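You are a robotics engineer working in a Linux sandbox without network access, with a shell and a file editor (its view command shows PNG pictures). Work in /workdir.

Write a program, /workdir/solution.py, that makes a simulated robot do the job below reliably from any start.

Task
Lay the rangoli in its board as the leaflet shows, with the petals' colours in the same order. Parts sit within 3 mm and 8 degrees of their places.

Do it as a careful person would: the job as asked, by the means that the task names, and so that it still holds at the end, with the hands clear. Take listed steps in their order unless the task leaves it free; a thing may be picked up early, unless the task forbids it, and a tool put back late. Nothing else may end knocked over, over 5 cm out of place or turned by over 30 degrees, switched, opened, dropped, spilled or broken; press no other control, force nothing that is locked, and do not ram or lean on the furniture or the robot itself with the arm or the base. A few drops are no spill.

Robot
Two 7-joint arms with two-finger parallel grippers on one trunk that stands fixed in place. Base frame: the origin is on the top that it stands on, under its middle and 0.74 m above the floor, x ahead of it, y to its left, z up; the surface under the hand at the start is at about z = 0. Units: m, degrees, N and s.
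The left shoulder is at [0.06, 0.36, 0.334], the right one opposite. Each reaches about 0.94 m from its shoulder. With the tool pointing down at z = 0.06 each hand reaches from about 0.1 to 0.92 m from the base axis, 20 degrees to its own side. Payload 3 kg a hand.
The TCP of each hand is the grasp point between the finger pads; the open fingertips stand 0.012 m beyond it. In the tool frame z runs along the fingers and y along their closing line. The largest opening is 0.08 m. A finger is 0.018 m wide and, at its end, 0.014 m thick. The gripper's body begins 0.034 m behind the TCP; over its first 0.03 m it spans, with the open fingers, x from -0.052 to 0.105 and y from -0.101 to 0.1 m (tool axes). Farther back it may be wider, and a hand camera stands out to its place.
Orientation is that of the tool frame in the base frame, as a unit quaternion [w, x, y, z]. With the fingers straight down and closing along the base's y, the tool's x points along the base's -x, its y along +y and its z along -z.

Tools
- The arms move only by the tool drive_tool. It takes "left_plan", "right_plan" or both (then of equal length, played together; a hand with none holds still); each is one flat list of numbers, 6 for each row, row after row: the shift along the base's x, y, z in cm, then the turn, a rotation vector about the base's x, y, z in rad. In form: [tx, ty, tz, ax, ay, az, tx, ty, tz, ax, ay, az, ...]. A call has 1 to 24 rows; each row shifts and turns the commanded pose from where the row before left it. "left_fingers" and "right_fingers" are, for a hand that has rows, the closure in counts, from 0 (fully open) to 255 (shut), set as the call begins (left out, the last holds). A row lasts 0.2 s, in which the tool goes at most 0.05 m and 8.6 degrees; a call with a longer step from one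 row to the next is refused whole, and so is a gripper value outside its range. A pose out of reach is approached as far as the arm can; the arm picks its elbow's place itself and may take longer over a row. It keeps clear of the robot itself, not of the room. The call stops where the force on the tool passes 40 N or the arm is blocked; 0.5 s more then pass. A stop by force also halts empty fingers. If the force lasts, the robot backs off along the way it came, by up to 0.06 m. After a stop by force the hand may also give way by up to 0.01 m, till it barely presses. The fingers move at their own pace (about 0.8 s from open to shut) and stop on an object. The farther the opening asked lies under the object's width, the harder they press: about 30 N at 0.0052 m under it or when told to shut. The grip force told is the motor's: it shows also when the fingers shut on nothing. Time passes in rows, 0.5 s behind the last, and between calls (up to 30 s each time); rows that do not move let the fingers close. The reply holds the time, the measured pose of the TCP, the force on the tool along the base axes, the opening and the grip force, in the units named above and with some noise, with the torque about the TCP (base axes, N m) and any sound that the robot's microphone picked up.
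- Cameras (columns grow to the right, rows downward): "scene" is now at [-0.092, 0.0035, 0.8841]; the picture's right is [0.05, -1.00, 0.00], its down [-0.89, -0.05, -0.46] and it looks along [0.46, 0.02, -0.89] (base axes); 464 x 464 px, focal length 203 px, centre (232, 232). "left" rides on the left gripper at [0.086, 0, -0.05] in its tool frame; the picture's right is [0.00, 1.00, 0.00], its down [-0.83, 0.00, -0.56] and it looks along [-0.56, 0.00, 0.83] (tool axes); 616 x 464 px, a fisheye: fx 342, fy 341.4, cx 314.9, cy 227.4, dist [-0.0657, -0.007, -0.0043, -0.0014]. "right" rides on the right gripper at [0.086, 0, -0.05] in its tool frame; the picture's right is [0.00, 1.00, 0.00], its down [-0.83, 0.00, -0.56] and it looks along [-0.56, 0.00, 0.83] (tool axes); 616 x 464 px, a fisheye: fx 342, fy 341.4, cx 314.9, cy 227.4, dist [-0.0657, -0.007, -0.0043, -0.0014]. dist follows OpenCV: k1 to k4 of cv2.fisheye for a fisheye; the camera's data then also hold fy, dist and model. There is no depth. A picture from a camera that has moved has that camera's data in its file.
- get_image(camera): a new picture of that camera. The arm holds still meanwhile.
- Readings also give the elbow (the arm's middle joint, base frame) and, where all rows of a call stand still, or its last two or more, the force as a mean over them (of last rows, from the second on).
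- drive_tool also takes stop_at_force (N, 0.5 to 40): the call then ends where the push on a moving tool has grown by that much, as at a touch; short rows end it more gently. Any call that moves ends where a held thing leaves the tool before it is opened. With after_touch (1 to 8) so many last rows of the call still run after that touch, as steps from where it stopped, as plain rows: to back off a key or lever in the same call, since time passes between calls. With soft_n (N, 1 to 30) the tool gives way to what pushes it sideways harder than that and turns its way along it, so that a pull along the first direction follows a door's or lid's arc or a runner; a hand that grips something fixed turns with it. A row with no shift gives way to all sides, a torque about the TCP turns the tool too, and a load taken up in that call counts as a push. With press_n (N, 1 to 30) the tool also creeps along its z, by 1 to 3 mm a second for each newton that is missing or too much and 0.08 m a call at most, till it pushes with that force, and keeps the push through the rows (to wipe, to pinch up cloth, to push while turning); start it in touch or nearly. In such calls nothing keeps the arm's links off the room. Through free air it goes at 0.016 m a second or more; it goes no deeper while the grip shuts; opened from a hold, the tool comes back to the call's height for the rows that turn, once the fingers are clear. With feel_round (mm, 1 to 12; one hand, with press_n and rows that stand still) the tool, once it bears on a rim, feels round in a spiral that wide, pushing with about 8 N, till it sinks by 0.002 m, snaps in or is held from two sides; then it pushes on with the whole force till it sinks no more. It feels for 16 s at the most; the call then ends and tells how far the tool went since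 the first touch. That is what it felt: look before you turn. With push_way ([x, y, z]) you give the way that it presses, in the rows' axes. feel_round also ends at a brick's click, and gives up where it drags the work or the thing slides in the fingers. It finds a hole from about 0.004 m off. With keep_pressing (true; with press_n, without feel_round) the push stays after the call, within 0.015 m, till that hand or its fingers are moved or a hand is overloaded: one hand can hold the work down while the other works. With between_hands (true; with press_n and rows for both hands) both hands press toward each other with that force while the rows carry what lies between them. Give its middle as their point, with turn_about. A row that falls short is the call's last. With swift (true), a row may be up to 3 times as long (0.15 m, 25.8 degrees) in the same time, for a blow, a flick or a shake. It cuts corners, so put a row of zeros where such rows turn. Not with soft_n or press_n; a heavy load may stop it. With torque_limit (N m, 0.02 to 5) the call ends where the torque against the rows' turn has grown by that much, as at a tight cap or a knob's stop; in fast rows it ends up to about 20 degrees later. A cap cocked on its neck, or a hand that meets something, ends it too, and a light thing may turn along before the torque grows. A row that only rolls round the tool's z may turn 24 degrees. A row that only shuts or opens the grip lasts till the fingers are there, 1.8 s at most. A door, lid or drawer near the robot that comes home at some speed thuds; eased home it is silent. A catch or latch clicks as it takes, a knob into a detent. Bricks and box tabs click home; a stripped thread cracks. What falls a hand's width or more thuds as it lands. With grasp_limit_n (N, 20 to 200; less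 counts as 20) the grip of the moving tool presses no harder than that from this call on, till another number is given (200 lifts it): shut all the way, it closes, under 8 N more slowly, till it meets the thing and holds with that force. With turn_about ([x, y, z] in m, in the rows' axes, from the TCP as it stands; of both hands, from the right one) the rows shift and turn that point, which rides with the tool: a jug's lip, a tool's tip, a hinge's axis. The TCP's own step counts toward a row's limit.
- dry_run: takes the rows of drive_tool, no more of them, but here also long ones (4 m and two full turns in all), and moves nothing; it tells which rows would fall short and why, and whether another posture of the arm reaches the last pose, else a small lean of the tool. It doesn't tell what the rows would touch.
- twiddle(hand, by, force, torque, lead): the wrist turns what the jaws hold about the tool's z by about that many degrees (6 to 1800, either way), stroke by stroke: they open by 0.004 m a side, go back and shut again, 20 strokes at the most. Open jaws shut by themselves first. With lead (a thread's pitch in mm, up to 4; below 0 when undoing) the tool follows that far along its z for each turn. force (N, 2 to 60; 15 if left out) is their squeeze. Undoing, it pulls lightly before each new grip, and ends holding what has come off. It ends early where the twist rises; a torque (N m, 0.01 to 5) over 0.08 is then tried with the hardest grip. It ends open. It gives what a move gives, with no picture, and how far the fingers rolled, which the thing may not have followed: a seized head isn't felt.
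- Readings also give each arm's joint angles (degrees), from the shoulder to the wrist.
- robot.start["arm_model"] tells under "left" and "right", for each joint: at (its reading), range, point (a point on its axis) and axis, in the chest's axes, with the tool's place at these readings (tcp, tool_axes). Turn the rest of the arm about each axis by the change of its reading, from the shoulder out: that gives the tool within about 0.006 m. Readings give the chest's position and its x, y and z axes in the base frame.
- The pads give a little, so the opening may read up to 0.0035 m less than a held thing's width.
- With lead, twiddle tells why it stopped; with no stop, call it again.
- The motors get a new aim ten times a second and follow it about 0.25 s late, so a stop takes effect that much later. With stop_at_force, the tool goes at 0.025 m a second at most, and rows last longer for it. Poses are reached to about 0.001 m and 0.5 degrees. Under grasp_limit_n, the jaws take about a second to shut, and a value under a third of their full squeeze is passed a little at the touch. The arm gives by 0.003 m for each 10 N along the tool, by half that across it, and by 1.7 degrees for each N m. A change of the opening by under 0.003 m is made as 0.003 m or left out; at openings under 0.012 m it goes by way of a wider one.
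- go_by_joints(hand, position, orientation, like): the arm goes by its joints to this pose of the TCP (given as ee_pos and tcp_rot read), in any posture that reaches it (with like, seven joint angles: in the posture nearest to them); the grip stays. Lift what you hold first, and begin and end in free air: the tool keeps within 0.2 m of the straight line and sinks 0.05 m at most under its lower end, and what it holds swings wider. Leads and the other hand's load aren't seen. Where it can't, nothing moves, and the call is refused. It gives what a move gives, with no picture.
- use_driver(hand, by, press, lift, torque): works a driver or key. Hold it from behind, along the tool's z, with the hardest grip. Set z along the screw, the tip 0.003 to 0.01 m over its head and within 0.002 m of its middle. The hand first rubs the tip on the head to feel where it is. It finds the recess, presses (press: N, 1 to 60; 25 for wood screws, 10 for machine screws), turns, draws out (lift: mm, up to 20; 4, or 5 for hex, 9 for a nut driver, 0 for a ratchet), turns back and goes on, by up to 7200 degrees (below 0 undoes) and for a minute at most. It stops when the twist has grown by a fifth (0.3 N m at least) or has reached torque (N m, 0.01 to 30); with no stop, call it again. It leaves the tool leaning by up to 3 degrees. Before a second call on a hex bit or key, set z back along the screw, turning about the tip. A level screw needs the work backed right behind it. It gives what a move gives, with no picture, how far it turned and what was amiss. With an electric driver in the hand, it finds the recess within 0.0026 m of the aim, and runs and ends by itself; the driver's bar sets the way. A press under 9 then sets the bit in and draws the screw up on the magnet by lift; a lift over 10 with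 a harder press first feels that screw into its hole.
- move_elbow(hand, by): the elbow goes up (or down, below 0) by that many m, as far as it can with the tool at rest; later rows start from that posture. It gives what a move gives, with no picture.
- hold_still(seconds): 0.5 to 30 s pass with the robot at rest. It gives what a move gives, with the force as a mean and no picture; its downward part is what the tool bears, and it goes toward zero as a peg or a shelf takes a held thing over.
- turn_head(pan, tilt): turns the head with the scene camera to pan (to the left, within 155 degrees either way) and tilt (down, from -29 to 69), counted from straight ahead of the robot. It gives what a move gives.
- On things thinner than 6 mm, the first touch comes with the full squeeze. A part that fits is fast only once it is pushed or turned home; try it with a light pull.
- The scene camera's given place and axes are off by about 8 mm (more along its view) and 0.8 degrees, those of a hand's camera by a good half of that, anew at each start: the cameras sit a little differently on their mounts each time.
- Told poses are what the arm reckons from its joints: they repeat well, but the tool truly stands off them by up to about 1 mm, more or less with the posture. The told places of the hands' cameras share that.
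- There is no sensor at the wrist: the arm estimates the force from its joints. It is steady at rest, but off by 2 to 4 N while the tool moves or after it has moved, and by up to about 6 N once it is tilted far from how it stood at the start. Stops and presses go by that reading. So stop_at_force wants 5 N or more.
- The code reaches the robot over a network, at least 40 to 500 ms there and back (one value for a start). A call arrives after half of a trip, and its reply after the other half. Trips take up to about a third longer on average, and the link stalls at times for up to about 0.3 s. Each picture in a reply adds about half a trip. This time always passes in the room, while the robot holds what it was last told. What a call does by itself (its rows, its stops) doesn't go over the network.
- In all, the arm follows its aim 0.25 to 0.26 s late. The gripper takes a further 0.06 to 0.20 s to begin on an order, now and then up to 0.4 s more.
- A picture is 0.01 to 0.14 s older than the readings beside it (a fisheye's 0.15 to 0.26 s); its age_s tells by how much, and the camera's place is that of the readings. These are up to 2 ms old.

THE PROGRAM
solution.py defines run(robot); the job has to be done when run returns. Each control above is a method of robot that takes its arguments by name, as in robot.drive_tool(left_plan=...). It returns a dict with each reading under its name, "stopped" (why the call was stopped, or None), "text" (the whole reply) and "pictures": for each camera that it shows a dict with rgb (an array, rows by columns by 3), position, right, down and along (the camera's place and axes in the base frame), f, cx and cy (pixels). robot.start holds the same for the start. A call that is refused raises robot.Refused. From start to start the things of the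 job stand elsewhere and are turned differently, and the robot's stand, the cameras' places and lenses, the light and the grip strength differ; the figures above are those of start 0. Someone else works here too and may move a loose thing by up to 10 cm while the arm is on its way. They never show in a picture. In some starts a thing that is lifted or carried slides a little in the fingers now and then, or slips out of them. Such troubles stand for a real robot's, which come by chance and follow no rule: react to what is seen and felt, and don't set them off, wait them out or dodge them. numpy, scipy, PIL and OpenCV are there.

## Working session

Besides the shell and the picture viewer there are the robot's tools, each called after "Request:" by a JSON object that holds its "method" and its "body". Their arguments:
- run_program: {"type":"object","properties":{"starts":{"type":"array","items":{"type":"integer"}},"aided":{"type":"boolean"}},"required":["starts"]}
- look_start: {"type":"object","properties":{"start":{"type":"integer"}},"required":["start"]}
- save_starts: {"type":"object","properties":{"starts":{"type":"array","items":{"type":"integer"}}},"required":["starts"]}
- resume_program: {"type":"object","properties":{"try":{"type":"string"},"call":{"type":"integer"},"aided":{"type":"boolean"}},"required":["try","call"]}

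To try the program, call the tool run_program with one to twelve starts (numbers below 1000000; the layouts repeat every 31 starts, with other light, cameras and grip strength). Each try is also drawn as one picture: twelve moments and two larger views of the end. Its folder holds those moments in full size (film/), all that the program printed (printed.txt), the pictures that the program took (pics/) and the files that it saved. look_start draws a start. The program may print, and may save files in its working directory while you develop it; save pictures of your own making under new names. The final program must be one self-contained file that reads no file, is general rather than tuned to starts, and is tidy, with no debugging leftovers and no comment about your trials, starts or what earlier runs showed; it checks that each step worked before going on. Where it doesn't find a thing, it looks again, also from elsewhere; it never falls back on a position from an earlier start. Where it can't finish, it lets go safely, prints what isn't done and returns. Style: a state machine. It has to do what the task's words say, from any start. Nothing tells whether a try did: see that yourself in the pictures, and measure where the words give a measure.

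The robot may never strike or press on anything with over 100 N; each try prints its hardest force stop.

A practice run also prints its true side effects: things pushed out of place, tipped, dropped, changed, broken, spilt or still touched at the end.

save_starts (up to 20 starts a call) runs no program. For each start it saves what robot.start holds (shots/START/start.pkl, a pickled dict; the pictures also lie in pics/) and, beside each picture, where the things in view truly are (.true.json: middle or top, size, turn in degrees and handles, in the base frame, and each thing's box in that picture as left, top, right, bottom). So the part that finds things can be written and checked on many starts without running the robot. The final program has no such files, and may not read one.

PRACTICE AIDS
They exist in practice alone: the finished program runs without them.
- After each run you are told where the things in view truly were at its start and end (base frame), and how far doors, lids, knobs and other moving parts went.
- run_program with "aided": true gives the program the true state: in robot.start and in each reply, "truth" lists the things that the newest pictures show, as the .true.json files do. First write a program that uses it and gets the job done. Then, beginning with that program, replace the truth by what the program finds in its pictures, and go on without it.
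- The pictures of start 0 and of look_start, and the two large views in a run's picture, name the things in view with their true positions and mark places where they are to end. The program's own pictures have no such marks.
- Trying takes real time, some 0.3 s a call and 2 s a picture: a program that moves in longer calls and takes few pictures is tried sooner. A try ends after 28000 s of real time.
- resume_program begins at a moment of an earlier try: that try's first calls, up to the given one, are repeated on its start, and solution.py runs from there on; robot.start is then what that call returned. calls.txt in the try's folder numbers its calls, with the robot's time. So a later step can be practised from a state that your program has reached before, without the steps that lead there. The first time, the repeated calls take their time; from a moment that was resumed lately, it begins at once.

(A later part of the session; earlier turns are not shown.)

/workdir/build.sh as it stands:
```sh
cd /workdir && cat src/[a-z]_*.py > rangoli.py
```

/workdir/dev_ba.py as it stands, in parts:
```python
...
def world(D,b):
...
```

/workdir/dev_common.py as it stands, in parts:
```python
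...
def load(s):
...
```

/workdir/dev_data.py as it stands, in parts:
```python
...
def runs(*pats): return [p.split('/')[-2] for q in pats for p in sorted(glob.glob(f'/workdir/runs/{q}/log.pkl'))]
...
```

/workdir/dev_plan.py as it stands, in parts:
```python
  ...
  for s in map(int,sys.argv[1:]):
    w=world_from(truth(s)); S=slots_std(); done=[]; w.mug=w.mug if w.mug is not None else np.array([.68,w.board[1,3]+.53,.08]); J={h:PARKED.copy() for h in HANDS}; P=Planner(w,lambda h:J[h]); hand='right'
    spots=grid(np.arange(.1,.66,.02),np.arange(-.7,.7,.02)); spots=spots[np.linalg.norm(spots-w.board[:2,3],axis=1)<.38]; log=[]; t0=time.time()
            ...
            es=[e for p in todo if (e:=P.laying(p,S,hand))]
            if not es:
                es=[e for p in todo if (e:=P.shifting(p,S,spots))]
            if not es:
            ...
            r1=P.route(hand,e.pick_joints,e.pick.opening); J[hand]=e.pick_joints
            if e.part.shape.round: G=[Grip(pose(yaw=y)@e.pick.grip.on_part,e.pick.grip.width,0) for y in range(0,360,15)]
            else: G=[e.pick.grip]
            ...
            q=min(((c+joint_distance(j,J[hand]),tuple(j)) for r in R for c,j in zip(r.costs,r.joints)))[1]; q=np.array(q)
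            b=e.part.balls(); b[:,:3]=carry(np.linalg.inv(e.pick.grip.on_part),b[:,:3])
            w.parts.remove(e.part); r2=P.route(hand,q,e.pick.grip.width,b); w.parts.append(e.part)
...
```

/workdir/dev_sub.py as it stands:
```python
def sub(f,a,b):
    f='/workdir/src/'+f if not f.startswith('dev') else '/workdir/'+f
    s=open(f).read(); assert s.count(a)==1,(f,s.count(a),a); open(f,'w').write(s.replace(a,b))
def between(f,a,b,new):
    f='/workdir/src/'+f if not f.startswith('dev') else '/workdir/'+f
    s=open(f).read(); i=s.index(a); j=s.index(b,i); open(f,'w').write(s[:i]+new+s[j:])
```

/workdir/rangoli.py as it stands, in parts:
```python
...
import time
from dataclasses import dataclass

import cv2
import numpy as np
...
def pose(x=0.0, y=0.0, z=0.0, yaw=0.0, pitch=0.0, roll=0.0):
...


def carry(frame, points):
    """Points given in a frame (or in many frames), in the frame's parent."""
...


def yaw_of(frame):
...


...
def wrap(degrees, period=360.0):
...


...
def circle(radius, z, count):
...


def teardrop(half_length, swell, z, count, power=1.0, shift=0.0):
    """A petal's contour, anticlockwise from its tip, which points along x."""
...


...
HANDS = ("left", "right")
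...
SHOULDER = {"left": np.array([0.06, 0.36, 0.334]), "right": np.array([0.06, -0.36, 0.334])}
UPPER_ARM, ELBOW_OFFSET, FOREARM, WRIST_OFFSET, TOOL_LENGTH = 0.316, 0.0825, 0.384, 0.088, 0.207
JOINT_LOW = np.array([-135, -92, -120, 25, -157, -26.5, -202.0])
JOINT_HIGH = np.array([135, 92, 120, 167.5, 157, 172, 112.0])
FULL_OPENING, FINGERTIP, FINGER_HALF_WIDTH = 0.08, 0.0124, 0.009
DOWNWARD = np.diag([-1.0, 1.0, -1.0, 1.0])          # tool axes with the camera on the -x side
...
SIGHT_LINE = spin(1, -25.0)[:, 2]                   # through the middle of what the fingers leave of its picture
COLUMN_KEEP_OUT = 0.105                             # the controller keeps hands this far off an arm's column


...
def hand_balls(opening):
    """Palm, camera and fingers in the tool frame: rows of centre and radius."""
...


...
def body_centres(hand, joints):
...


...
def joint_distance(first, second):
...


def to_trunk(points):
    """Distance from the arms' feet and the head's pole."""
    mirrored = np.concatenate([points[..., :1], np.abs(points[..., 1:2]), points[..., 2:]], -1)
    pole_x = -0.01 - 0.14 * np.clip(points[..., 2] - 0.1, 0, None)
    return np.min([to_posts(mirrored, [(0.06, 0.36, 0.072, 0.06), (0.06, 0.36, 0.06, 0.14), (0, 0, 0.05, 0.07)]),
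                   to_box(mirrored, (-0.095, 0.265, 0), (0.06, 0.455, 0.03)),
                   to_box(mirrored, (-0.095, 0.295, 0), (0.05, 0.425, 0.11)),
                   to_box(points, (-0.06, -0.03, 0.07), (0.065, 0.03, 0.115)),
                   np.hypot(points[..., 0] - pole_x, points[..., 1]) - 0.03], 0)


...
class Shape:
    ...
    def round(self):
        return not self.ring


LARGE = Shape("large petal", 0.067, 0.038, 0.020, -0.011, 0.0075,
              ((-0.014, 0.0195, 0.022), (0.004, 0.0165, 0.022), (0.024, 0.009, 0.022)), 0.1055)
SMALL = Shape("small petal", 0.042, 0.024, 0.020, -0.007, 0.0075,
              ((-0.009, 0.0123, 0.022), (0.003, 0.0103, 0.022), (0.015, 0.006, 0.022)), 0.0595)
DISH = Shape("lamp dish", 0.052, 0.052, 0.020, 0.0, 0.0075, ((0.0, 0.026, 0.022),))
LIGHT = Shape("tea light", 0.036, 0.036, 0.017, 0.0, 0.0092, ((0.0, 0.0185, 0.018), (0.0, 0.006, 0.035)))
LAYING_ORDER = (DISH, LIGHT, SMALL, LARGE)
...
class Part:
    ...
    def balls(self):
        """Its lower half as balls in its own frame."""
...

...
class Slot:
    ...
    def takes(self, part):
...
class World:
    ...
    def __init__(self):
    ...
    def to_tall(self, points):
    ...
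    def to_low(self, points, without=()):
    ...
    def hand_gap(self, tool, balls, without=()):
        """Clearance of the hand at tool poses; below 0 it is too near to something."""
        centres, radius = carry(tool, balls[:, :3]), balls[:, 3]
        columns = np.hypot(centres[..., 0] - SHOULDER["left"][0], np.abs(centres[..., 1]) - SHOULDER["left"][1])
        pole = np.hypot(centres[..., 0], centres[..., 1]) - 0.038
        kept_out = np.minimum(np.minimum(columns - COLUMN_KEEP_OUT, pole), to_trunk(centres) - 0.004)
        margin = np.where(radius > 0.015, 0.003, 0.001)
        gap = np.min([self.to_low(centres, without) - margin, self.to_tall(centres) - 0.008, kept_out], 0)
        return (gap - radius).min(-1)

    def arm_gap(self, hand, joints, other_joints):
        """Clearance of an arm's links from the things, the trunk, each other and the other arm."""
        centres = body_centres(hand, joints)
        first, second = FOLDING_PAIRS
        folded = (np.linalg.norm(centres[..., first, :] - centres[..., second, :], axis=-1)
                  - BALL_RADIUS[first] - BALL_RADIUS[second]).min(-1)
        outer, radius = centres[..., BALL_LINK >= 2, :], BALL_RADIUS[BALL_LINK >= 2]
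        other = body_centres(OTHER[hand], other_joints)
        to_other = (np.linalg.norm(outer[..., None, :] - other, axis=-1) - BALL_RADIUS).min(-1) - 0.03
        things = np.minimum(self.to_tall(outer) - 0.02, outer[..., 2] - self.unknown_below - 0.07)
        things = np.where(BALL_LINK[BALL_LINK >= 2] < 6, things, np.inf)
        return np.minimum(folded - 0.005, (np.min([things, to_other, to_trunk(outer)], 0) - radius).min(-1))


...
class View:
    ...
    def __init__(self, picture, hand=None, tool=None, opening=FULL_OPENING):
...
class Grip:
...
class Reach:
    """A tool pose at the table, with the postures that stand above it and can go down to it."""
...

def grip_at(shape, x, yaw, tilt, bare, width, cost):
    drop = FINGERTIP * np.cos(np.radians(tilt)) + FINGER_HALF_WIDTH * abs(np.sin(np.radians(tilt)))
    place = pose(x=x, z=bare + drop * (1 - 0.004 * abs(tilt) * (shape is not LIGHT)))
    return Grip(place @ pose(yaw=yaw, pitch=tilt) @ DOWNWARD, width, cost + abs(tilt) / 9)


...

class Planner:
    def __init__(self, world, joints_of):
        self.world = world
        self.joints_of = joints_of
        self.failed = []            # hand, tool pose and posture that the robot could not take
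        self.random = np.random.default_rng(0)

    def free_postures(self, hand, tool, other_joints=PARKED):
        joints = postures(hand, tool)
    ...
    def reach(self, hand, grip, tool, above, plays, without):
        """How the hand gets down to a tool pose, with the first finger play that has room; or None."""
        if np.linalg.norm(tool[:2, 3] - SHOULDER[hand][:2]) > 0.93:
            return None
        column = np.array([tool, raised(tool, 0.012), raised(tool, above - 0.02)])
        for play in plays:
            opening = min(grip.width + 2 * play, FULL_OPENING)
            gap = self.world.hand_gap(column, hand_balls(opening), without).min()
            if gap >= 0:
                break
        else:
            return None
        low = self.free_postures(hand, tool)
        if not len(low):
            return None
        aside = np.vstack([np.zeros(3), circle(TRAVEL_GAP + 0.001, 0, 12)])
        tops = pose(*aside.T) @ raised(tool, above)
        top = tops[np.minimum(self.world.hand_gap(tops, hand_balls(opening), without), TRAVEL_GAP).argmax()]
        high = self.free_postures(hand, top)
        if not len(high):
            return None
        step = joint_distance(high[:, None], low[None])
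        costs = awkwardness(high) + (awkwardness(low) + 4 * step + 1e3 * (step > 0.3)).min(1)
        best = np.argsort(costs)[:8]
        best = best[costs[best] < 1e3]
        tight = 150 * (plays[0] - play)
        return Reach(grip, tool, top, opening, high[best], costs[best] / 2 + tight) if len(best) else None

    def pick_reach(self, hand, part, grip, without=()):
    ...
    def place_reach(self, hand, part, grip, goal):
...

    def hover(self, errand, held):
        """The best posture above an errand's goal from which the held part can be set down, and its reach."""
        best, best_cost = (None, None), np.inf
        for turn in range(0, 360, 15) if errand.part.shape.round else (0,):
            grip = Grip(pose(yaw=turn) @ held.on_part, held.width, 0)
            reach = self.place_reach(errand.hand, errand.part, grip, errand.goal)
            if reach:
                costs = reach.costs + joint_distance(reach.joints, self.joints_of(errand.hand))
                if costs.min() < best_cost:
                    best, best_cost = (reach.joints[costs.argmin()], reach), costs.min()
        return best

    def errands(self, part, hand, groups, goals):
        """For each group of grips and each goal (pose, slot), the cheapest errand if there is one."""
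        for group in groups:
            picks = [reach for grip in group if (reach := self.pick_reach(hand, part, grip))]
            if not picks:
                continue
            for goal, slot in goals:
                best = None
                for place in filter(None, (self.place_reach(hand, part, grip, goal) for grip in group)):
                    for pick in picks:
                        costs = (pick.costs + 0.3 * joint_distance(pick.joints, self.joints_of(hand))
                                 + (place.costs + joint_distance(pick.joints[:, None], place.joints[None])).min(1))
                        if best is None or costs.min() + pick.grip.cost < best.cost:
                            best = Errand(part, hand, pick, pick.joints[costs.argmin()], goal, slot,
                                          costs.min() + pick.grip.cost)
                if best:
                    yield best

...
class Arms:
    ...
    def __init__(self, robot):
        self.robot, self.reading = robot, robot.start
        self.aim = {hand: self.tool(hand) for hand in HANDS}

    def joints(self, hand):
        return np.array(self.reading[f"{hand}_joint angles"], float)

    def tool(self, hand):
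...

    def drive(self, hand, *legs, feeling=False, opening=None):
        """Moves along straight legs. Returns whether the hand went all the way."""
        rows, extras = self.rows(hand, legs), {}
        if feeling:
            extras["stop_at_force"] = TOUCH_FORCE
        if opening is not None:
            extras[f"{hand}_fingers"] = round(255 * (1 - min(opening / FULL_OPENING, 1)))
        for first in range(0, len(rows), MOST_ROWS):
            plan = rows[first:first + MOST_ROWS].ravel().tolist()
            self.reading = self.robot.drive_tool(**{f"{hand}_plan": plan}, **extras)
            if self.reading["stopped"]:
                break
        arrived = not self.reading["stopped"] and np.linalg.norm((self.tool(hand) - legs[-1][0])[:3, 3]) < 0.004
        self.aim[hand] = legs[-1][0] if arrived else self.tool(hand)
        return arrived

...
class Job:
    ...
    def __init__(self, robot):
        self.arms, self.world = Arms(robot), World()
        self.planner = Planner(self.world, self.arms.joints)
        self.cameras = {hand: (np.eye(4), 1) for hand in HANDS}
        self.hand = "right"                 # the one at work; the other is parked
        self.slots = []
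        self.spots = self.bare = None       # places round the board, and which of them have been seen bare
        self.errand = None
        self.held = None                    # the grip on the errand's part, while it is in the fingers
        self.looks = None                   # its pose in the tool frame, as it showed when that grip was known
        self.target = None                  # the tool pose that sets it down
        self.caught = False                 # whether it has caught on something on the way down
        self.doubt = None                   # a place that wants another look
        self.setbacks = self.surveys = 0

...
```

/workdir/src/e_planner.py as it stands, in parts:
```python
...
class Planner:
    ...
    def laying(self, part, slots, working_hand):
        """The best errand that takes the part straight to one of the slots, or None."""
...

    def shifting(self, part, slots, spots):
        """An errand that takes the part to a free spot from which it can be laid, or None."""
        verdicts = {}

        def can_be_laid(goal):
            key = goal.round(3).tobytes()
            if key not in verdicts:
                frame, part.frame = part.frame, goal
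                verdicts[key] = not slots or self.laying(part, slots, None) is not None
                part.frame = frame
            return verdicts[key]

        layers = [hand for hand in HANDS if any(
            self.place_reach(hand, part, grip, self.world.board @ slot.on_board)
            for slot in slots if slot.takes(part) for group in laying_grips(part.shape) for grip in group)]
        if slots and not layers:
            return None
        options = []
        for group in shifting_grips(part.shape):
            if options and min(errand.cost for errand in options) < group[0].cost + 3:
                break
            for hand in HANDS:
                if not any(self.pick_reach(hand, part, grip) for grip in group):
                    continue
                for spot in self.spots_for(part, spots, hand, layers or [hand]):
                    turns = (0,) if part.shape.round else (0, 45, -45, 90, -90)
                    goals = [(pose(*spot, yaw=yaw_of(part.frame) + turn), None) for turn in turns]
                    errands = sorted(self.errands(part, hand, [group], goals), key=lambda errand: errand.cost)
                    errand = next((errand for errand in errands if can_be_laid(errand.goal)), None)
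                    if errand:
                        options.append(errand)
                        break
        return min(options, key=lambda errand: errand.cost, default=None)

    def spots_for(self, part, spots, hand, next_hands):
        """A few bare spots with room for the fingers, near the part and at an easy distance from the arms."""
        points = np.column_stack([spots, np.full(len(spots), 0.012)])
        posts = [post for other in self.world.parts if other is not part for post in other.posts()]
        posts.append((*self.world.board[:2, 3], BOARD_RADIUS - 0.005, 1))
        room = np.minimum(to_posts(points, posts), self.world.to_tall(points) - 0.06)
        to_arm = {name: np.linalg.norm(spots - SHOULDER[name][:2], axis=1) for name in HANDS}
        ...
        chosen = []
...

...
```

```bash
cd /workdir && cat > dev_t.py <<'E'
from dev_data import *
def folded(hand,J):
    c=body_centres(hand,J); a,b=FOLDING_PAIRS
    d=np.linalg.norm(c[...,a,:]-c[...,b,:],axis=-1)-BALL_RADIUS[a]-BALL_RADIUS[b]
    i=np.unravel_index(d.argmin(),d.shape)
    return d.min(),(BALL_LINK[a[i[-1]]],BALL_LINK[b[i[-1]]])
rows=[]
for run in runs('011*','012*','013*'):
    L=pickle.load(open(f'runs/{run}/log.pkl','rb')); last=L[0][2]
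    for n,kw,r in L:
        if n=='go_by_joints':
            h=kw['hand']; a=np.array(last[h+'_joint angles']); b=np.array(kw['like']); W=np.linspace(a,b,20)
            g,p=folded(h,W)
            st='REF' if isinstance(r,tuple) else 'BLK' if r['stopped'] else 'off' if np.abs(np.array(r[h+'_joint angles'])-b).max()>8 else 'ok'
            rows.append((g,p,st,run,h,a,b,r[1][:40] if st=='REF' else np.round(r[h+'_joint angles'])))
        if isinstance(r,dict) and 'left_ee_pos' in r: last=r
import collections
print(collections.Counter(r[2] for r in rows))
rows.sort(key=lambda r:r[0])
for i,(g,p,st,run,h,a,b,x) in enumerate(rows):
    if st in('REF','BLK') or i<22: print('%.3f'%g,tuple(map(int,p)),st,run[4:],h[0],a.round().astype(int),b.round().astype(int),x if st!='ok' else '')
E
python3 dev_t.py
```

```text
Counter({'ok': 1130, 'off': 50, 'REF': 37, 'BLK': 1})
0.016 (1, 4) BLK start25 l [-74  10  49 166 -66 -12   4] [-75   8  51 166 -83 -13  15] [-74.  10.  49. 166. -67. -12.   4.]
0.016 (1, 4) REF start25 l [-74  10  49 166 -66 -12   4] [ -77    7   53  166 -101  -13   26] it found no way there; nothing moved
0.016 (1, 4) REF start25 l [-74  10  49 166 -66 -12   4] [ -81    5   57  166 -135  -15   48] it found no way there; nothing moved
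0.016 (1, 4) REF start25 l [-68  14  43 166   1  -8 -40] [ -81    5   57  166 -135  -15   48] it found no way there; nothing moved
0.019 (1, 4) ok start25 l [-68  14  43 166   1  -8 -40] [-74  10  50 166 -67 -11   4] 
0.027 (1, 4) ok start25 l [-60  10  38 168 -53 -15  -8] [-16  -6 -22 140 -37  28 -27] 
0.049 (0, 6) REF start28 r [-34  14  16 161 150 -22   2] [  2  11  11 154  76   9 -85] it found no way there; nothing moved
0.049 (0, 6) ok start28 r [-32 -12   2 162  81  17  32] [-30  14  11 160 152 -22  -2] 
0.056 (0, 5) ok start18 r [  57   -4  -18  165  148   -6 -136] [ -1  -2 -18 166  73  18 -68] 
0.059 (0, 6) off start18 r [  54   -3  -18  163  159   -6 -148] [ -1  -1 -20 165  79  18 -74] [ 14.  -1. -35. 165.  78.  18. -74.]
0.064 (1, 6) ok start25 l [-39 -83  57 166  66  88 100] [  9 -24  33 166  -1  49 -44] 
0.067 (0, 4) ok start11 r [105   3 -58 162 -55  10  99] [ 22  -6 -29 140 -28  43  27] 
0.068 (0, 6) ok start28 r [ -17   11  -42  160 -154  -29   -5] [  6  -6 -62 136 -88  21 -25] 
0.068 (0, 5) REF start18 r [ 20  16  -2 161  46 -24 -64] [  52   -2  -16  163  153   -5 -146] it found no way there; nothing moved
0.068 (0, 5) ok start18 r [  37    6  -10  162   98  -15 -103] [  52   -2  -16  163  153   -5 -146] 
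0.068 (0, 5) ok start18 r [ 30   0  14 164 108  -4 -95] [  52   -3  -15  163  149   -5 -142] 
0.069 (0, 6) ok start28 r [  0  -2 -57 136 -84  23 -30] [ -30   16  -30  160 -148  -24  -13] 
0.069 (0, 4) off start11 r [ 60  52  15  85  -6  32 -32] [103   3 -56 162 -55  10  99] [ 93.   2. -46. 162. -56.  11. 100.]
0.071 (1, 5) ok start1 l [-18 -48  66 168  34  59 -69] [-36 -55  75 168  55  69 -45] 
0.072 (1, 5) ok start1 l [-37 -57  76 168  56  71 -46] [-35 -14  -1 145  12  53  69] 
0.075 (1, 5) ok start1 l [-39 -34  34 143  19  69 -58] [-20 -51  69 168  38  61 -72] 
0.077 (1, 6) ok start18 r [-32 -77  57 165  65  83 102] [ 11 -22  36 164  -1  49 -44] 
0.089 (0, 6) REF start4 r [-50  21  38 155 150 -27  26] [ -34    2   14  156   -5   37 -186] it found no way there; nothing moved
0.089 (1, 4) REF start25 r [ 52   5   0 165   1  10 -61] [ 70  39   1  97  -1  44 -76] it found no way there; nothing moved
0.092 (1, 4) REF start18 r [ 19  15  -3 163  38 -25 -58] [ 30   1  14 164 109  -4 -96] it found no way there; nothing moved
0.093 (1, 4) REF start18 r [ -44    6    2  163   -1   10 -190] [-30  17  57 149 146 -26 -32] it found no way there; nothing moved
0.093 (1, 4) REF start18 r [ -44    6    3  163   -3   11 -189] [-29  17  56 149 146 -26 -32] it found no way there; nothing moved
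0.095 (1, 4) REF start18 r [-48  24 -12 143 -98 -26  -8] [ 16  16   0 162  41 -25 -61] it found no way there; nothing moved
0.101 (0, 4) REF start25 l [   4   18  -45  152 -140  -20    1] [  9  10 -21 155 -70  -1 -83] it found no way there; nothing moved
0.101 (0, 4) REF start25 l [   4   18  -45  152 -140  -20    1] [  15    3    2  159    0   18 -166] it found no way there; nothing moved
0.103 (1, 4) REF start25 l [-36  11  23 158  58  -5  -8] [ -8  20  48 145 122 -25 -26] it found no way there; nothing moved
0.107 (1, 4) REF start18 r [ -39   12   32  156   70   -8 -110] [-29  17  56 149 146 -26 -32] it found no way there; nothing moved
0.107 (1, 4) REF start18 r [ -39   12   32  156   70   -8 -110] [-34  14  44 153 108 -17 -71] it found no way there; nothing moved
0.108 (1, 6) REF start18 r [ -38   12   31  155   75   -8 -114] [-30  17  57 149 146 -26 -32] it found no way there; nothing moved
0.109 (1, 4) REF start18 r [ -38   12   31  155   75   -8 -114] [-34  14  44 152 111 -17 -73] it found no way there; nothing moved
0.122 (1, 4) REF start1 r [  74   14   -1  148    1   18 -178] [  67   40    1   94   -1   46 -177] it found no way there; nothing moved
0.126 (1, 4) REF start11 l [ 12  18  34 146   4   8 -48] [ 40  41  41 125   0  10 -68] it found no way there; nothing moved
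0.126 (1, 4) REF start11 l [ 12  18  34 146   4   8 -48] [  65   33   20  122   48   17 -102] it found no way there; nothing moved
0.130 (1, 4) REF start18 r [-25  16  19 143  83   7 -32] [-19  17  54 144 150 -29   2] it found no way there; nothing moved
0.144 (1, 4) REF start11 l [ 42  15  18 136  22  24 -62] [ 102   33  -18  118   74   32 -115] it found no way there; nothing moved
0.144 (1, 4) REF start11 l [ 42  15  18 136  22  24 -62] [ 21  58  55 120 -55  20 -29] it found no way there; nothing moved
0.153 (1, 4) REF start4 l [ 22   5  14 121   1  36 -24] [ 72  34  11 130   0 -10 -14] it found no way there; nothing moved
0.156 (1, 4) REF start1 r [ 64  14   8 128  -4  34  18] [ 65  33   9 100  -7  48  58] it found no way there; nothing moved
0.156 (1, 4) REF start4 l [ 38  11  14 128  31  20 -50] [ 76  35  17 122  65  -8 -72] it found no way there; nothing moved
0.156 (1, 4) REF start4 l [ 38  11  14 128  31  20 -50] [ 39  44  37 118 -93  11  60] it found no way there; nothing moved
0.159 (1, 4) REF start1 r [  64   11    4  126   -2   19 -179] [  73   31   -2   98   -5   48 -114] it found no way there; nothing moved
0.164 (1, 4) REF start11 r [ 33  25   8 122  -9  37  21] [ 41  74  56  65 -59  68  -9] it found no way there; nothing moved
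0.164 (1, 4) REF start11 r [ 33  25   8 122  -9  37  21] [  41   74   56   65  -59   68 -189] it found no way there; nothing moved
0.164 (1, 4) REF start4 l [ 22   5  14 121   1  36 -24] [ 70  35   4 122 -64  -8  45] it found no way there; nothing moved
0.165 (1, 4) REF start4 l [ 19  50  57 121 -96  28  52] [  15   67   64  120 -107   37   53] it found no way there; nothing moved
0.169 (1, 4) REF start4 l [ 64  27  -1 118   0  35 -26] [ 65  63   8  58  -8  59 -60] it found no way there; nothing moved
0.169 (1, 4) REF start4 l [  56   23   10  118 -117   -1   99] [  87   40  -16  107 -111  -19  101] it found no way there; nothing moved
0.187 (1, 4) REF start11 r [  0  28  43  88 -23  87 -93] [ 58  43  20 102   1  30 -66] it found no way there; nothing moved
0.197 (1, 4) REF start11 r [  0  28  43  88 -23  87 -93] [  34   71   60   80  -48   70 -106] it found no way there; nothing moved
```

```bash
cd /workdir && cat > dev_t.py <<'E'
from dev_sub import *
sub('b_robot.py','COLUMN_KEEP_OUT = 0.105                             # the controller keeps hands this far off an arm\'s column\n',
 'KEEP_OUT = (0.065, 0.353, 0.092)                    # x, y and radius round a column that the controller forbids\n')
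sub('b_robot.py','JOINT_LOW = np.array([-135, -92, -120, 25, -157, -26.5, -202.0])','JOINT_LOW = np.array([-135, -92, -120, 25, -157, -24, -202.0])')
sub('b_robot.py','def to_trunk(points):','''def column_gap(tool, balls):
    """How far a hand stays outside of what is forbidden round the arms' columns."""
    centres = carry(tool, balls[:, :3])
    x, y, radius = KEEP_OUT
    return (np.hypot(centres[..., 0] - x, np.abs(centres[..., 1]) - y) - radius - balls[:, 3]).min(-1)


def to_trunk(points):''')
between('c_things.py','        columns = np.hypot(centres[..., 0] - SHOULDER','    def arm_gap','''        trunk = np.minimum(np.hypot(centres[..., 0], centres[..., 1]) - 0.038, to_trunk(centres) - 0.004)
        margin = np.where(radius > 0.015, 0.003, 0.001)
        gap = np.min([self.to_low(centres, without) - margin, self.to_tall(centres) - 0.008, trunk], 0)
        return np.minimum((gap - radius).min(-1), column_gap(tool, balls))

''')
sub('c_things.py','np.minimum(folded - 0.005,','np.minimum(folded - 0.025,')
between('e_planner.py','def grip_at(','class Planner','''def grip_at(shape, yaw, tilt, bare, offset=0.0, cost=0.0):
    """A grip at a part's waist, or offset along the pads, that leaves so much of its foot bare."""
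    waist = pose(x=shape.waist, yaw=yaw) @ pose(x=offset)
    outline = carry(np.linalg.inv(waist), shape.outline())
    pinched = outline[np.abs(outline[:, 0]) < FINGER_HALF_WIDTH + 0.002, 1]
    drop = FINGERTIP * np.cos(np.radians(tilt)) + FINGER_HALF_WIDTH * abs(np.sin(np.radians(tilt)))
    place = pose(y=(pinched.min() + pinched.max()) / 2, z=bare + drop * (1 - 0.004 * abs(tilt) * (shape is not LIGHT)))
    return Grip(waist @ place @ pose(pitch=tilt) @ DOWNWARD, np.ptp(pinched), cost + abs(tilt) / 9)


@cache
def laying_grips(shape):
    """Groups of grips that serve to lay a part; a round part may change its grip within a group."""
    if shape.round:
        return [[grip_at(shape, yaw, tilt, shape.bare) for yaw in range(0, 360, 15)]
                for tilt in ((0,) if shape is LIGHT else (0, 15, -15))]
    return [[grip_at(shape, yaw, tilt, shape.bare, 0.002 * np.cos(np.radians(yaw)))]
            for tilt in (0, 15, -15) for yaw in (0, 180)]


@cache
def shifting_grips(shape):
    """Groups of grips that serve to move a part out of a tight place, the safest first."""
    groups = []
    for tilt in (0, -15, 15, -24, -30, 30, 45):
        for offset in (0, -0.005, 0.005, 0.009 * np.sign(tilt))[:4 if abs(tilt) > 20 else 3]:
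            grips = [grip_at(shape, yaw, tilt, 0.005, offset,
                             200 * abs(offset) + (0 if shape.round else min(abs(wrap(yaw, 180)) / 10, 4)))
                     for yaw in range(0, 360, 10)]
            groups += [grips] if shape.round else [[grip] for grip in grips]
    return sorted(groups, key=lambda group: group[0].cost)


''')
sub('a_geometry.py','from dataclasses import dataclass\n','from dataclasses import dataclass\nfrom functools import cache\n')
sub('c_things.py','''        return not self.ring

''','''        return not self.ring

    def outline(self):
        if self.round:
            return circle(self.width / 2, 0, 72)
        return teardrop(self.length / 2, 0.635 * self.width, 0, 72, 0.88)

''')
sub('e_planner.py','''    def __init__(self, world, joints_of):
        self.world = world
        self.joints_of = joints_of
''','''    def __init__(self, world, joints_of, can_take):
        self.world = world
        self.joints_of = joints_of
        self.can_take = can_take    # asks the controller whether a hand may be at a pose at all
''')
sub('e_planner.py','''        tight = 150 * (plays[0] - play)
        return Reach(grip, tool, top, opening, high[best], costs[best] / 2 + tight) if len(best) else None
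''','''        squeeze = max(0.02 - column_gap(tool, hand_balls(opening)), 0)
        if not len(best) or (squeeze and not self.can_take(hand, tool)):
            return None
        return Reach(grip, tool, top, opening, high[best], costs[best] / 2 + 150 * (plays[0] - play) + 75 * squeeze)
''')
between('e_planner.py','    def hover(','    def errands(','''    def hover(self, hand, part, grip, goal):
        """The best posture above a goal from which a held part can be set down there, and its reach."""
        best, best_cost = (None, None), np.inf
        for turn in range(0, 360, 10) if part.shape.round else (0,):
            reach = self.place_reach(hand, part, Grip(pose(yaw=turn) @ grip.on_part, grip.width, 0), goal)
            if reach:
                costs = reach.costs + joint_distance(reach.joints, self.joints_of(hand))
                if costs.min() < best_cost:
                    best, best_cost = (reach.joints[costs.argmin()], reach), costs.min()
        return best

''')
sub('h_arms.py','''    def drive(self''','''    def can_take(self, hand, tool):
        """Whether any posture of the arm reaches a pose."""
        key = hand, tool.round(3).tobytes()
        if key not in self.verdicts:
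            text = self.robot.dry_run(**{f"{hand}_plan": self.rows(hand, [(tool, 1)]).sum(0).tolist()})["text"]
            self.verdicts[key] = "fall short" not in text or "another posture" in text
        return self.verdicts[key]

    def drive(self''')
sub('h_arms.py','''for hand in HANDS}

''','''for hand in HANDS}
        self.verdicts = {}

''')
sub('i_job.py','Planner(self.world, self.arms.joints)','Planner(self.world, self.arms.joints, self.arms.can_take)')
E
python3 dev_t.py && sh build.sh && python3 -c "
from rangoli import *
np.set_printoptions(precision=4,suppress=True,linewidth=200)
for sh in LAYING_ORDER:
    o=sh.outline(); print(sh.name,np.ptp(o,axis=0),o[o[:,1].argmax()],len(shifting_grips(sh)))
    for g in laying_grips(sh)[:3]: print('  ',g[0].on_part[:3,3],g[0].width)
for y in range(0,181,20): g=grip_at(SMALL,y,0,.005); print(y,g.on_part[:3,3],round(g.width,4))
"
```

```text
lamp dish [0.052 0.052 0.   ] [0.    0.026 0.   ] 25
   [0.     0.     0.0199] 0.052
   [0.     0.     0.0209] 0.052
   [0.     0.     0.0209] 0.052
tea light [0.036 0.036 0.   ] [0.    0.018 0.   ] 25
   [0.     0.     0.0216] 0.036
small petal [0.042  0.0241 0.    ] [-0.0063  0.012   0.    ] 900
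   [-0.005   0.      0.0199] 0.024055814151919465
   [-0.005  -0.      0.0199] 0.024055814151919465
   [-0.005   0.      0.0209] 0.024055814151919465
large petal [0.0669 0.0381 0.    ] [-0.0101  0.019   0.    ] 900
   [-0.009   0.      0.0199] 0.03808837240720581
   [-0.009  -0.      0.0199] 0.03808837240720581
   [-0.009   0.      0.0209] 0.03808837240720581
0 [-0.007   0.      0.0174] 0.0241
20 [-0.0068 -0.0004  0.0174] 0.0255
40 [-0.0057 -0.0015  0.0174] 0.0299
60 [-0.003  -0.0023  0.0174] 0.0363
80 [-0.0003 -0.0012  0.0174] 0.0415
100 [-0.0003  0.0012  0.0174] 0.0415
120 [-0.003   0.0023  0.0174] 0.0363
140 [-0.0057  0.0015  0.0174] 0.0299
160 [-0.0068  0.0004  0.0174] 0.0255
180 [-0.007   0.      0.0174] 0.0241
```

```bash
cd /workdir && cat > dev_t.py <<'E'
from dev_sub import *
sub('e_planner.py','range(0, 360, 10) if part.shape.round else (0,)','range(0, 360, 5) if part.shape.round else (0,)')
between('e_planner.py','    def shifting(','    def spots_for(','''    def shifting(self, part, slots, spots):
        """The best errand that takes the part to a free spot, or None. Its cost includes laying it from there."""

        @cache
        def laying_cost(x, y, yaw):
            frame, part.frame = part.frame, pose(x, y, yaw=yaw)
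            errand = self.laying(part, slots, None)
            part.frame = frame
            return errand.cost if errand else np.inf

        layers = [hand for hand in HANDS if any(
            self.place_reach(hand, part, grip, self.world.board @ slot.on_board)
            for slot in slots if slot.takes(part) for group in laying_grips(part.shape) for grip in group)]
        if not layers:
            return None
        spots = {hand: self.spots_for(part, spots, hand, layers) for hand in HANDS}
        yaws = yaw_of(part.frame) + np.array([0] if part.shape.round else [0, 45, -45, 90, -90])
        best, tries = None, 0
        for group in shifting_grips(part.shape):
            if best and (best.cost < group[0].cost + 5 or tries > 8):
                break
            for hand in HANDS:
                goals = [(pose(*spot, yaw=yaw), None) for spot in spots[hand] for yaw in yaws]
                errands = sorted(self.errands(part, hand, [group], goals), key=lambda errand: errand.cost)
                tries += bool(errands)
                for errand in errands:
                    if best is None or errand.cost + 1.5 < best.cost:
                        errand.cost += laying_cost(*errand.goal[:2, 3], yaw_of(errand.goal))
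                        if errand.cost < (best.cost if best else np.inf):
                            best = errand
        return best

''')
sub('dev_plan.py',"P=Planner(w,lambda h:J[h])","P=Planner(w,lambda h:J[h],lambda h,T:column_gap(T,hand_balls(.04))>.006)")
sub('dev_plan.py',"""            if not es:
                es=[e for p in todo if (e:=P.shifting(p,S,spots))]""","""            if not es or min(e.cost for e in es)>6:
                if es: print('    direct cost %.1f'%min(e.cost for e in es))
                es+=[e for p in todo if (e:=P.shifting(p,S,spots))]""")
between('dev_plan.py',"            if e.part.shape.round: G=","            b=e.part.balls()","            q,_=P.hover(hand,e.part,e.pick.grip,e.goal)\n")
E
python3 dev_t.py && sh build.sh && export OMP_NUM_THREADS=1 && (python3 dev_plan.py $(seq 0 15) > /tmp/p1.txt 2>&1 & python3 dev_plan.py $(seq 16 30) > /tmp/p2.txt 2>&1; wait); cat /tmp/p1.txt /tmp/p2.txt | grep -v '^ \[\|^\[\[' | cut -c1-150
```

```text
Still running in the background as job /tmp/bash_jobs.1000/56362aac2979 (pid 4159).
```

```bash
cat /tmp/p1.txt /tmp/p2.txt | grep -v '^ \[\|^\[\[' | cut -c1-150
```

```text
0 LRRRLLLRRRLLLR 14.6
    white tea light [0.093 0.037] right [0.38 0.06] tilt 24 cost 5.3 [  70.   18.   12.  137.    2.   48. -169.] 1 1 zmax 0.10
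    green small petal [ 0.245 -0.188] right slot tilt 0 cost 5.6 [  18.   14.   33.  153.  152.  -17. -128.] 1 1 zmax 0.11
    yellow small petal [ 0.601 -0.047] right [0.42 0.08] tilt 0 cost 4.5 [ 28.  35.   0. 111.  -0.  34.  76.] 2 2 zmax 0.10
    yellow small petal [0.513 0.235] right [0.42 0.08] tilt 0 cost 5.9 [52. 57.  0. 70. -0. 53. 14.] 1 1 zmax 0.10
    direct cost 9.0
    pink large petal [0.371 0.582] left [0.42 0.08] tilt 0 cost 4.2 [ -34.   10.   -2.  157.    1.   13. -160.] 1 1 zmax 0.10
    direct cost 9.9
    blue large petal [0.285 0.576] left slot tilt 15 cost 9.9 [-30.   4. -23. 165. -80.  10. -52.] 1 1 zmax 0.10
1 RrRRRRRrRrRLLLlRL 48.2
    direct cost 10.5
    yellow small petal [ 0.245 -0.422] right [ 0.42 -0.28] tilt 15 cost 9.2 [ -30.   16.  -12.  157. -147.  -23.    5.] 1 1 zmax 0.10
    blue large petal [0.256 0.321] right slot tilt 15 cost 5.3 [55. 50. 19. 87.  1. 46. 86.] 1 1 zmax 0.10
2 RRRRRLLrRRRRLLR 18.7
    direct cost 6.8
    yellow small petal [ 0.323 -0.419] right slot tilt 0 cost 6.8 [  18.   18.  -40.  149. -144.  -20.  -42.] 1 1 zmax 0.10
    green small petal [ 0.245 -0.488] right [0.2 0. ] tilt 0 cost 8.6 [ -55.   12.   29.  156.  156.  -15. -178.] 1 1 zmax 0.10
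    direct cost 8.0
    blue large petal [0.244 0.338] right [0.38 0.2 ] tilt 0 cost 4.4 [ 58.  54.  24.  81. -25.  51. -70.] 2 1 zmax 0.10
3 RRRRRLRrLLLLRLrL 36.2
    white tea light [ 0.123 -0.25 ] left [0.42 0.18] tilt 30 cost 9.3 [ 68.  34.  14. 131.   1. -13. -16.] 2 3 zmax 0.10
    direct cost 12.0
    yellow small petal [ 0.237 -0.435] right [ 0.48 -0.46] tilt 45 cost 8.9 [-14.   6.  -4. 163.  -7.  55.  -2.] 1 1 zmax 0.10
    direct cost 12.0
    green small petal [ 0.135 -0.484] right [ 0.4  -0.32] tilt 15 cost 11.2 [ -55.   14.  -25.  164. -149.  -20.  -13.] 1 1 zmax 0.10
    orange large petal [0.244 0.281] right slot tilt 15 cost 5.2 [61. 48. 12. 85.  0. 59. 40.] 1 1 zmax 0.11
4 RlLLLRRrRrLLLLRRR 40.4
    direct cost 6.5
    green small petal [ 0.116 -0.621] right slot tilt 15 cost 6.5 [-38.  16. -17. 154. 140. -16. -44.] 1 1 zmax 0.10
    direct cost 6.8
    yellow small petal [ 0.302 -0.503] right slot tilt 15 cost 6.8 [ -13.    1.  -17.  166.   -2.   28. -182.] 1 1 zmax 0.10
    direct cost 7.1
    yellow small petal [ 0.366 -0.549] right slot tilt 15 cost 7.1 [-57.   9.  23. 155.   9.  30.  23.] 1 2 zmax 0.13
    direct cost 9.3
    green small petal [ 0.191 -0.623] right slot tilt 15 cost 9.3 [-102.   16.   14.  153. -132.  -15.   47.] 1 2 zmax 0.10
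5 RRRRRRRRRRLLLL 88.0
    orange large petal [0.188 0.243] right slot tilt 15 cost 5.1 [ 60.  39.  15. 103.   4.  47.  53.] 1 1 zmax 0.10
6 RLLLLRRRRRRLR 9.7
    red lamp dish [ 0.287 -0.48 ] right slot tilt 0 cost 5.2 [   0.   16.  -37.  152. -148.  -18.  -28.] 1 1 zmax 0.10
    yellow small petal [ 0.275 -0.588] right slot tilt 0 cost 5.7 [ 53.  41. -78. 163.  82.  40.  86.] 1 3 zmax 0.10
    blue large petal [0.071 0.116] right slot tilt 15 cost 5.1 [ 52.  23.  31. 138.   6.  27.  65.] 1 1 zmax 0.10
    blue large petal [0.225 0.333] right slot tilt 15 cost 5.9 [ 55.  63.  32.  64. -22.  72.  40.] 1 1 zmax 0.10
    pink large petal [0.11 0.04] right [0.28 0.02] tilt 24 cost 6.6 [  17.   23.   55.  151.    9.   24. -118.] 1 1 zmax 0.10
7 RRRRRLRRRLRRrR 13.8
    red lamp dish [ 0.394 -0.575] right slot tilt 15 cost 5.9 [-36.  13.   3. 146.   2.  36.   5.] 1 3 zmax 0.10
    green small petal [ 0.517 -0.444] right slot tilt 15 cost 5.2 [  8.  19. -17. 151.  -1.  -3.  22.] 1 1 zmax 0.10
    direct cost 8.3
    yellow small petal [ 0.277 -0.492] right [ 0.42 -0.2 ] tilt 0 cost 7.4 [  -6.   15.  -33.  153. -151.  -16. -180.] 1 1 zmax 0.10
    green small petal [ 0.225 -0.403] left [ 0.42 -0.1 ] tilt 24 cost 8.5 [ 55.  60.  26.  75.   0.  38. -68.] 2 1 zmax 0.10
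    direct cost 6.2
    pink large petal [0.264 0.243] right [0.38 0.2 ] tilt 0 cost 3.2 [ 70.  36.   1. 109.  -1.  35. -49.] 1 1 zmax 0.10
    direct cost 8.2
    blue large petal [0.194 0.265] right [0.38 0.1 ] tilt 15 cost 5.7 [ 69.  34.   7. 119.   1.  13. -18.] 2 1 zmax 0.10
8 RLLLRrLlLLLRRrLrL 40.8
    white tea light [ 0.38  -0.516] right slot tilt 0 cost 5.3 [-27.   6.   1. 163.  -1.  11.  12.] 1 2 zmax 0.15
    direct cost 9.9
    green small petal [ 0.166 -0.205] left [ 0.18 -0.12] tilt 0 cost 6.2 [ 78.  30.   0. 121.  -0.  30. -94.] 1 1 zmax 0.10
    direct cost 10.8
    yellow small petal [ 0.277 -0.476] right slot tilt 15 cost 10.8 [ -4.  19.  -4. 149. 153. -24. -28.] 1 1 zmax 0.11
    yellow small petal [ 0.106 -0.539] right [ 0.3  -0.62] tilt 45 cost 14.9 [-83.   6.   3. 164.   7.  55.   2.] 1 1 zmax 0.10
    direct cost 6.8
    yellow small petal [ 0.3  -0.62] right slot tilt 15 cost 6.8 [-46.   8.  -1. 155.  -2.  32.  -2.] 1 2 zmax 0.14
    pink large petal [ 0.117 -0.048] right [ 0.2  -0.04] tilt 15 cost 7.9 [  75.    6.    0.  160.   22.   27. -158.] 1 1 zmax 0.10
9 RRRRRlLRrRRRLLLrL 65.6
    green small petal [ 0.126 -0.557] right [ 0.56 -0.48] tilt 45 cost 11.3 [-65.   8.  -6. 160.   1.  57.  -1.] 1 1 zmax 0.10
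    direct cost 6.8
    blue large petal [0.224 0.247] right [0.3  0.12] tilt 0 cost 4.3 [ 76.  36.  -1. 109.   1.  35. -90.] 1 1 zmax 0.10
10 LRRRRLRrRRRRLRrL 25.7
    yellow small petal [ 0.098 -0.243] left [ 0.16 -0.12] tilt 24 cost 11.0 [ 43.  38.  37. 125.   3.  15. -73.] 1 2 zmax 0.10
    pink large petal [0.206 0.304] right [0.26 0.18] tilt 0 cost 6.8 [  67.   45.   10.   92.  -10.   43. -115.] 1 1 zmax 0.10
    blue large petal [0.117 0.006] left [ 0.16 -0.12] tilt 0 cost 8.2 [  77.    8.    1.  160.   -1.   11. -136.] 1 1 zmax 0.10
11 RRRLLLRlLLRRRrRlL 28.9
    green small petal [ 0.277 -0.482] right slot tilt 0 cost 5.4 [  -5.   14.  -33.  154. -153.  -17.  -85.] 2 1 zmax 0.10
    green small petal [ 0.174 -0.281] left [ 0.36 -0.2 ] tilt 15 cost 5.9 [ 57.  39.  20. 111.   0.  24. -58.] 2 1 zmax 0.10
    green small petal [ 0.11  -0.031] right [0.16 0.12] tilt 15 cost 8.5 [  76.    6.    1.  159.   27.   26. -152.] 1 1 zmax 0.10
    direct cost 6.4
    orange large petal [0.098 0.185] right [0.4  0.22] tilt 15 cost 5.1 [ 82.  26.   4. 134.   5.   5. -13.] 1 1 zmax 0.10
    pink large petal [0.214 0.262] right [0.3  0.24] tilt 15 cost 6.5 [ 66.  37.   9. 113.   0.  16. -22.] 1 1 zmax 0.10
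12 LLLLRRlLrRRRLLrRrR 30.8
    direct cost 7.4
    red lamp dish [ 0.22  -0.475] right slot tilt 15 cost 7.4 [-17.  15.   5. 157. 149. -22. -12.] 1 1 zmax 0.10
    direct cost 8.6
    white tea light [ 0.118 -0.624] right [ 0.22 -0.04] tilt 24 cost 7.4 [ -56.    3.  -20.  163.   -3.   38. -184.] 1 1 zmax 0.10
    direct cost 6.2
    green small petal [ 0.429 -0.461] right [ 0.44 -0.04] tilt 0 cost 3.1 [-16.   9.  -0. 159.   0.  12. -72.] 1 1 zmax 0.10
    direct cost 7.1
    green small petal [ 0.321 -0.743] right [ 0.24 -0.04] tilt 0 cost 4.4 [-55.  17.  -1. 145.   1.  18. -18.] 1 1 zmax 0.10
    direct cost 7.1
    yellow small petal [ 0.493 -0.442] right [ 0.44 -0.04] tilt 0 cost 5.9 [-10.  15.  -0. 148.   0.  17. -46.] 1 1 zmax 0.10
    direct cost 7.1
    yellow small petal [ 0.245 -0.578] right slot tilt 0 cost 7.1 [ -20.   20.  -40.  147. -144.  -21.   40.] 1 1 zmax 0.10
    pink large petal [0.159 0.208] right [0.4  0.14] tilt 0 cost 5.8 [ 80.  30.   0. 121.  -0.  30. -79.] 1 1 zmax 0.10
13 RrLRRrLrLrLRRRLLLrL 99.0
    white tea light [ 0.284 -0.573] right [ 0.46 -0.1 ] tilt 0 cost 5.9 [ 49.  25. -74. 164.  72.  25.  14.] 2 2 zmax 0.10
    direct cost 6.7
    yellow small petal [ 0.373 -0.464] right [ 0.2  -0.04] tilt 15 cost 6.3 [ 28.   7. -44. 162. -18.  24. -34.] 1 2 zmax 0.10
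    direct cost 9.3
    yellow small petal [ 0.292 -0.648] right slot tilt 15 cost 9.3 [ -48.   10.   -5.  152.   20.   31. -158.] 1 6 zmax 0.10
    direct cost 9.0
    green small petal [ 0.267 -0.459] right slot tilt 15 cost 9.0 [ -94.   15.   39.  162. -142.   -9. -130.] 3 4 zmax 0.10
    direct cost 10.2
    green small petal [ 0.129 -0.627] right slot tilt 15 cost 10.2 [-20.  15. -30. 157. 133. -10. -55.] 1 1 zmax 0.10
    blue large petal [0.314 0.143] left slot tilt 15 cost 5.3 [ 47.   5.  -6. 160. -11.  30. -13.] 1 3 zmax 0.10
16 RrLRRrLRRRRLLLRL 108.5
    white tea light [ 0.388 -0.505] right slot tilt 0 cost 5.3 [-23.   6.  -0. 163.   0.  11.  14.] 1 2 zmax 0.15
    direct cost 6.3
    green small petal [ 0.596 -0.544] right [ 0.5 -0.6] tilt 0 cost 6.1 [-18.  29.  -0. 122.   0.  29. -31.] 2 1 zmax 0.10
    direct cost 6.3
    green small petal [ 0.287 -0.534] right slot tilt 15 cost 6.3 [ 61.  29. -80. 164.  48.  37. -54.] 2 2 zmax 0.10
    direct cost 10.0
    yellow small petal [ 0.285 -0.461] right slot tilt 15 cost 10.0 [-104.   15.   51.  163. -143.   -4.   70.] 1 3 zmax 0.13
    direct cost 10.1
    green small petal [ 0.14  -0.529] right slot tilt 15 cost 10.1 [ -79.   15.  -10.  158. -149.  -23.    6.] 2 3 zmax 0.10
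    yellow small petal [ 0.149 -0.263] left [0.38 0.06] tilt 30 cost 12.3 [ 46.  41.  32. 123.   0.  -2. -44.] 1 2 zmax 0.10
    pink large petal [0.101 0.008] right [0.28 0.  ] tilt 15 cost 5.7 [  56.   11.   21.  152.   13.   29. -148.] 1 1 zmax 0.10
17 RRRrRRRRlLLLLLLrR 115.7
    white tea light [ 0.529 -0.648] right [ 0.46 -0.06] tilt 0 cost 3.0 [-32.  27.   0. 127.  -0.  27. -15.] 1 2 zmax 0.10
    direct cost 6.1
    green small petal [ 0.336 -0.524] right slot tilt 15 cost 6.1 [ -7.   3. -19. 164.  59.  19.  42.] 1 1 zmax 0.10
    direct cost 8.9
    green small petal [ 0.227 -0.566] right [ 0.46 -0.06] tilt 0 cost 6.8 [ -21.   17.  -37.  151. -146.  -18.   38.] 1 1 zmax 0.10
    direct cost 9.7
    yellow small petal [ 0.282 -0.516] right [ 0.44 -0.38] tilt 0 cost 9.1 [  -6.   19.  -40.  149. -143.  -20.    6.] 1 1 zmax 0.10
    yellow small petal [ 0.104 -0.569] right [ 0.44 -0.56] tilt 30 cost 13.4 [-57.   1. -20. 167.  -1.  42.  -1.] 1 1 zmax 0.10
    direct cost 6.2
    yellow small petal [ 0.44 -0.56] right slot tilt 0 cost 6.2 [-27.  14.  -0. 149.   0.  17.   2.] 1 3 zmax 0.10
    blue large petal [0.123 0.166] right [0.32 0.04] tilt 0 cost 3.3 [ 81.  24.   1. 132.  -1.  24. -52.] 1 1 zmax 0.10
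    orange large petal [0.14  0.008] right [0.32 0.  ] tilt 15 cost 5.8 [  60.   11.   15.  151.    3.   33. -164.] 1 1 zmax 0.10
18 RrLRRRrLrLrRRRLLrLrL 110.2
    green small petal [ 0.348 -0.431] right slot tilt 0 cost 5.6 [  85.   26.  -78.  166.   74.   26. -127.] 1 2 zmax 0.10
    direct cost 7.8
    green small petal [ 0.251 -0.45 ] right slot tilt 15 cost 7.8 [ 42.  14. -34. 162. 143. -11. -43.] 1 1 zmax 0.10
    orange large petal [ 0.151 -0.06 ] left [ 0.18 -0.1 ] tilt 0 cost 6.0 [108.  16. -28. 150.  25.  18. 101.] 1 1 zmax 0.10
19 RRRLLLRRRRRLRlL 16.0
    green small petal [ 0.089 -0.191] left slot tilt 15 cost 5.2 [ 70.  26.  12. 135. -33.   6.  24.] 1 1 zmax 0.10
    pink large petal [0.562 0.271] left [0.5 0.3] tilt 0 cost 5.0 [  9.  22.   0. 136.  -0.  23.  52.] 1 1 zmax 0.10
    pink large petal [0.159 0.245] right [0.28 0.2 ] tilt 24 cost 6.6 [ 55.  37.  25. 124.  -1.   3. -37.] 2 1 zmax 0.10
20 LRRRLLLLLRRRlLrR 16.3
    direct cost 6.8
    white tea light [ 0.221 -0.533] right slot tilt 0 cost 6.8 [ -24.   12.  -31.  155. -156.  -16.   14.] 1 1 zmax 0.11
    green small petal [ 0.37  -0.425] right slot tilt 0 cost 5.1 [ 77.  18. -71. 165.  62.  20.  48.] 1 1 zmax 0.10
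    green small petal [ 0.295 -0.534] right slot tilt 0 cost 5.4 [  -5.   20.  -40.  147. -143.  -21.  -36.] 1 3 zmax 0.10
21 LRRLRRRRRLLR 27.9
    pink large petal [0.269 0.442] left [0.22 0.04] tilt 30 cost 10.3 [ 89.  52. -78. 166.  56.  60. -61.] 2 2 zmax 0.10
22 RRRRRLLLLLLLlR 16.9
    direct cost 9.1
    red lamp dish [ 0.072 -0.536] right slot tilt 15 cost 9.1 [-76.  14.  12. 159. 150. -22.  -2.] 1 1 zmax 0.10
    white tea light [ 0.303 -0.458] right [ 0.44 -0.08] tilt 0 cost 6.6 [   6.   17.  -37.  151. -146.  -18. -162.] 1 1 zmax 0.10
    direct cost 7.7
    yellow small petal [ 0.468 -0.46 ] right [ 0.44 -0.08] tilt 0 cost 2.9 [-14.  14.   0. 150.  -0.  16. -12.] 1 1 zmax 0.10
    direct cost 8.6
    green small petal [ 0.361 -0.498] right slot tilt 15 cost 8.6 [-25.   4.  -0. 161.  33.  25.  30.] 1 1 zmax 0.10
    direct cost 9.2
    green small petal [ 0.261 -0.584] right slot tilt 15 cost 9.2 [ 13.  16. -37. 157. 124.  -4. -66.] 1 1 zmax 0.10
    orange large petal [0.304 0.24 ] left slot tilt 0 cost 5.2 [  58.   17.  -40.  151. -145.  -19. -164.] 1 1 zmax 0.11
    blue large petal [0.259 0.147] left slot tilt 0 cost 5.3 [  77.   19.  -39.  148. -145.  -21.  -32.] 1 1 zmax 0.12
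    pink large petal [ 0.098 -0.038] left [ 0.36 -0.02] tilt 15 cost 5.4 [  35.   15.   42.  154.   17.   17. -112.] 2 1 zmax 0.10
23 RrLRRRrLRRRRLLLlL 92.4
    red lamp dish [ 0.195 -0.318] left slot tilt 15 cost 5.2 [  59.   52.   21.   82.   -5.   57. -123.] 2 1 zmax 0.10
    direct cost 6.2
    yellow small petal [ 0.292 -0.452] right slot tilt 0 cost 6.2 [   4.   14.  -33.  154. -153.  -16.   -4.] 1 1 zmax 0.10
    blue large petal [0.225 0.404] left [0.48 0.28] tilt 45 cost 9.4 [-18.   6.  -5. 164.  11.  55.   2.] 1 1 zmax 0.10
24 LRRLLLRRRRRRlL 21.5
    direct cost 8.0
    blue large petal [0.153 0.74 ] left [0.42 0.04] tilt 0 cost 4.2 [-75.   9.  -0. 159.   0.  12.  17.] 1 3 zmax 0.10
    direct cost 8.8
    pink large petal [0.408 0.482] left [0.42 0.04] tilt 0 cost 4.8 [ -48.   10.   24.  159.  -19.   13. -198.] 1 3 zmax 0.12
    direct cost 8.8
    orange large petal [0.289 0.506] left [0.24 0.04] tilt 0 cost 7.3 [  -2.   17.  -38.  151. -145.  -18.    8.] 1 1 zmax 0.10
    orange large petal [0.22  0.487] left [0.22 0.04] tilt 30 cost 10.8 [ 50.  42. -84. 166.  67.  70. -18.] 1 3 zmax 0.10
25 RRRRRRRRLLlRlRlRlR 55.3
```

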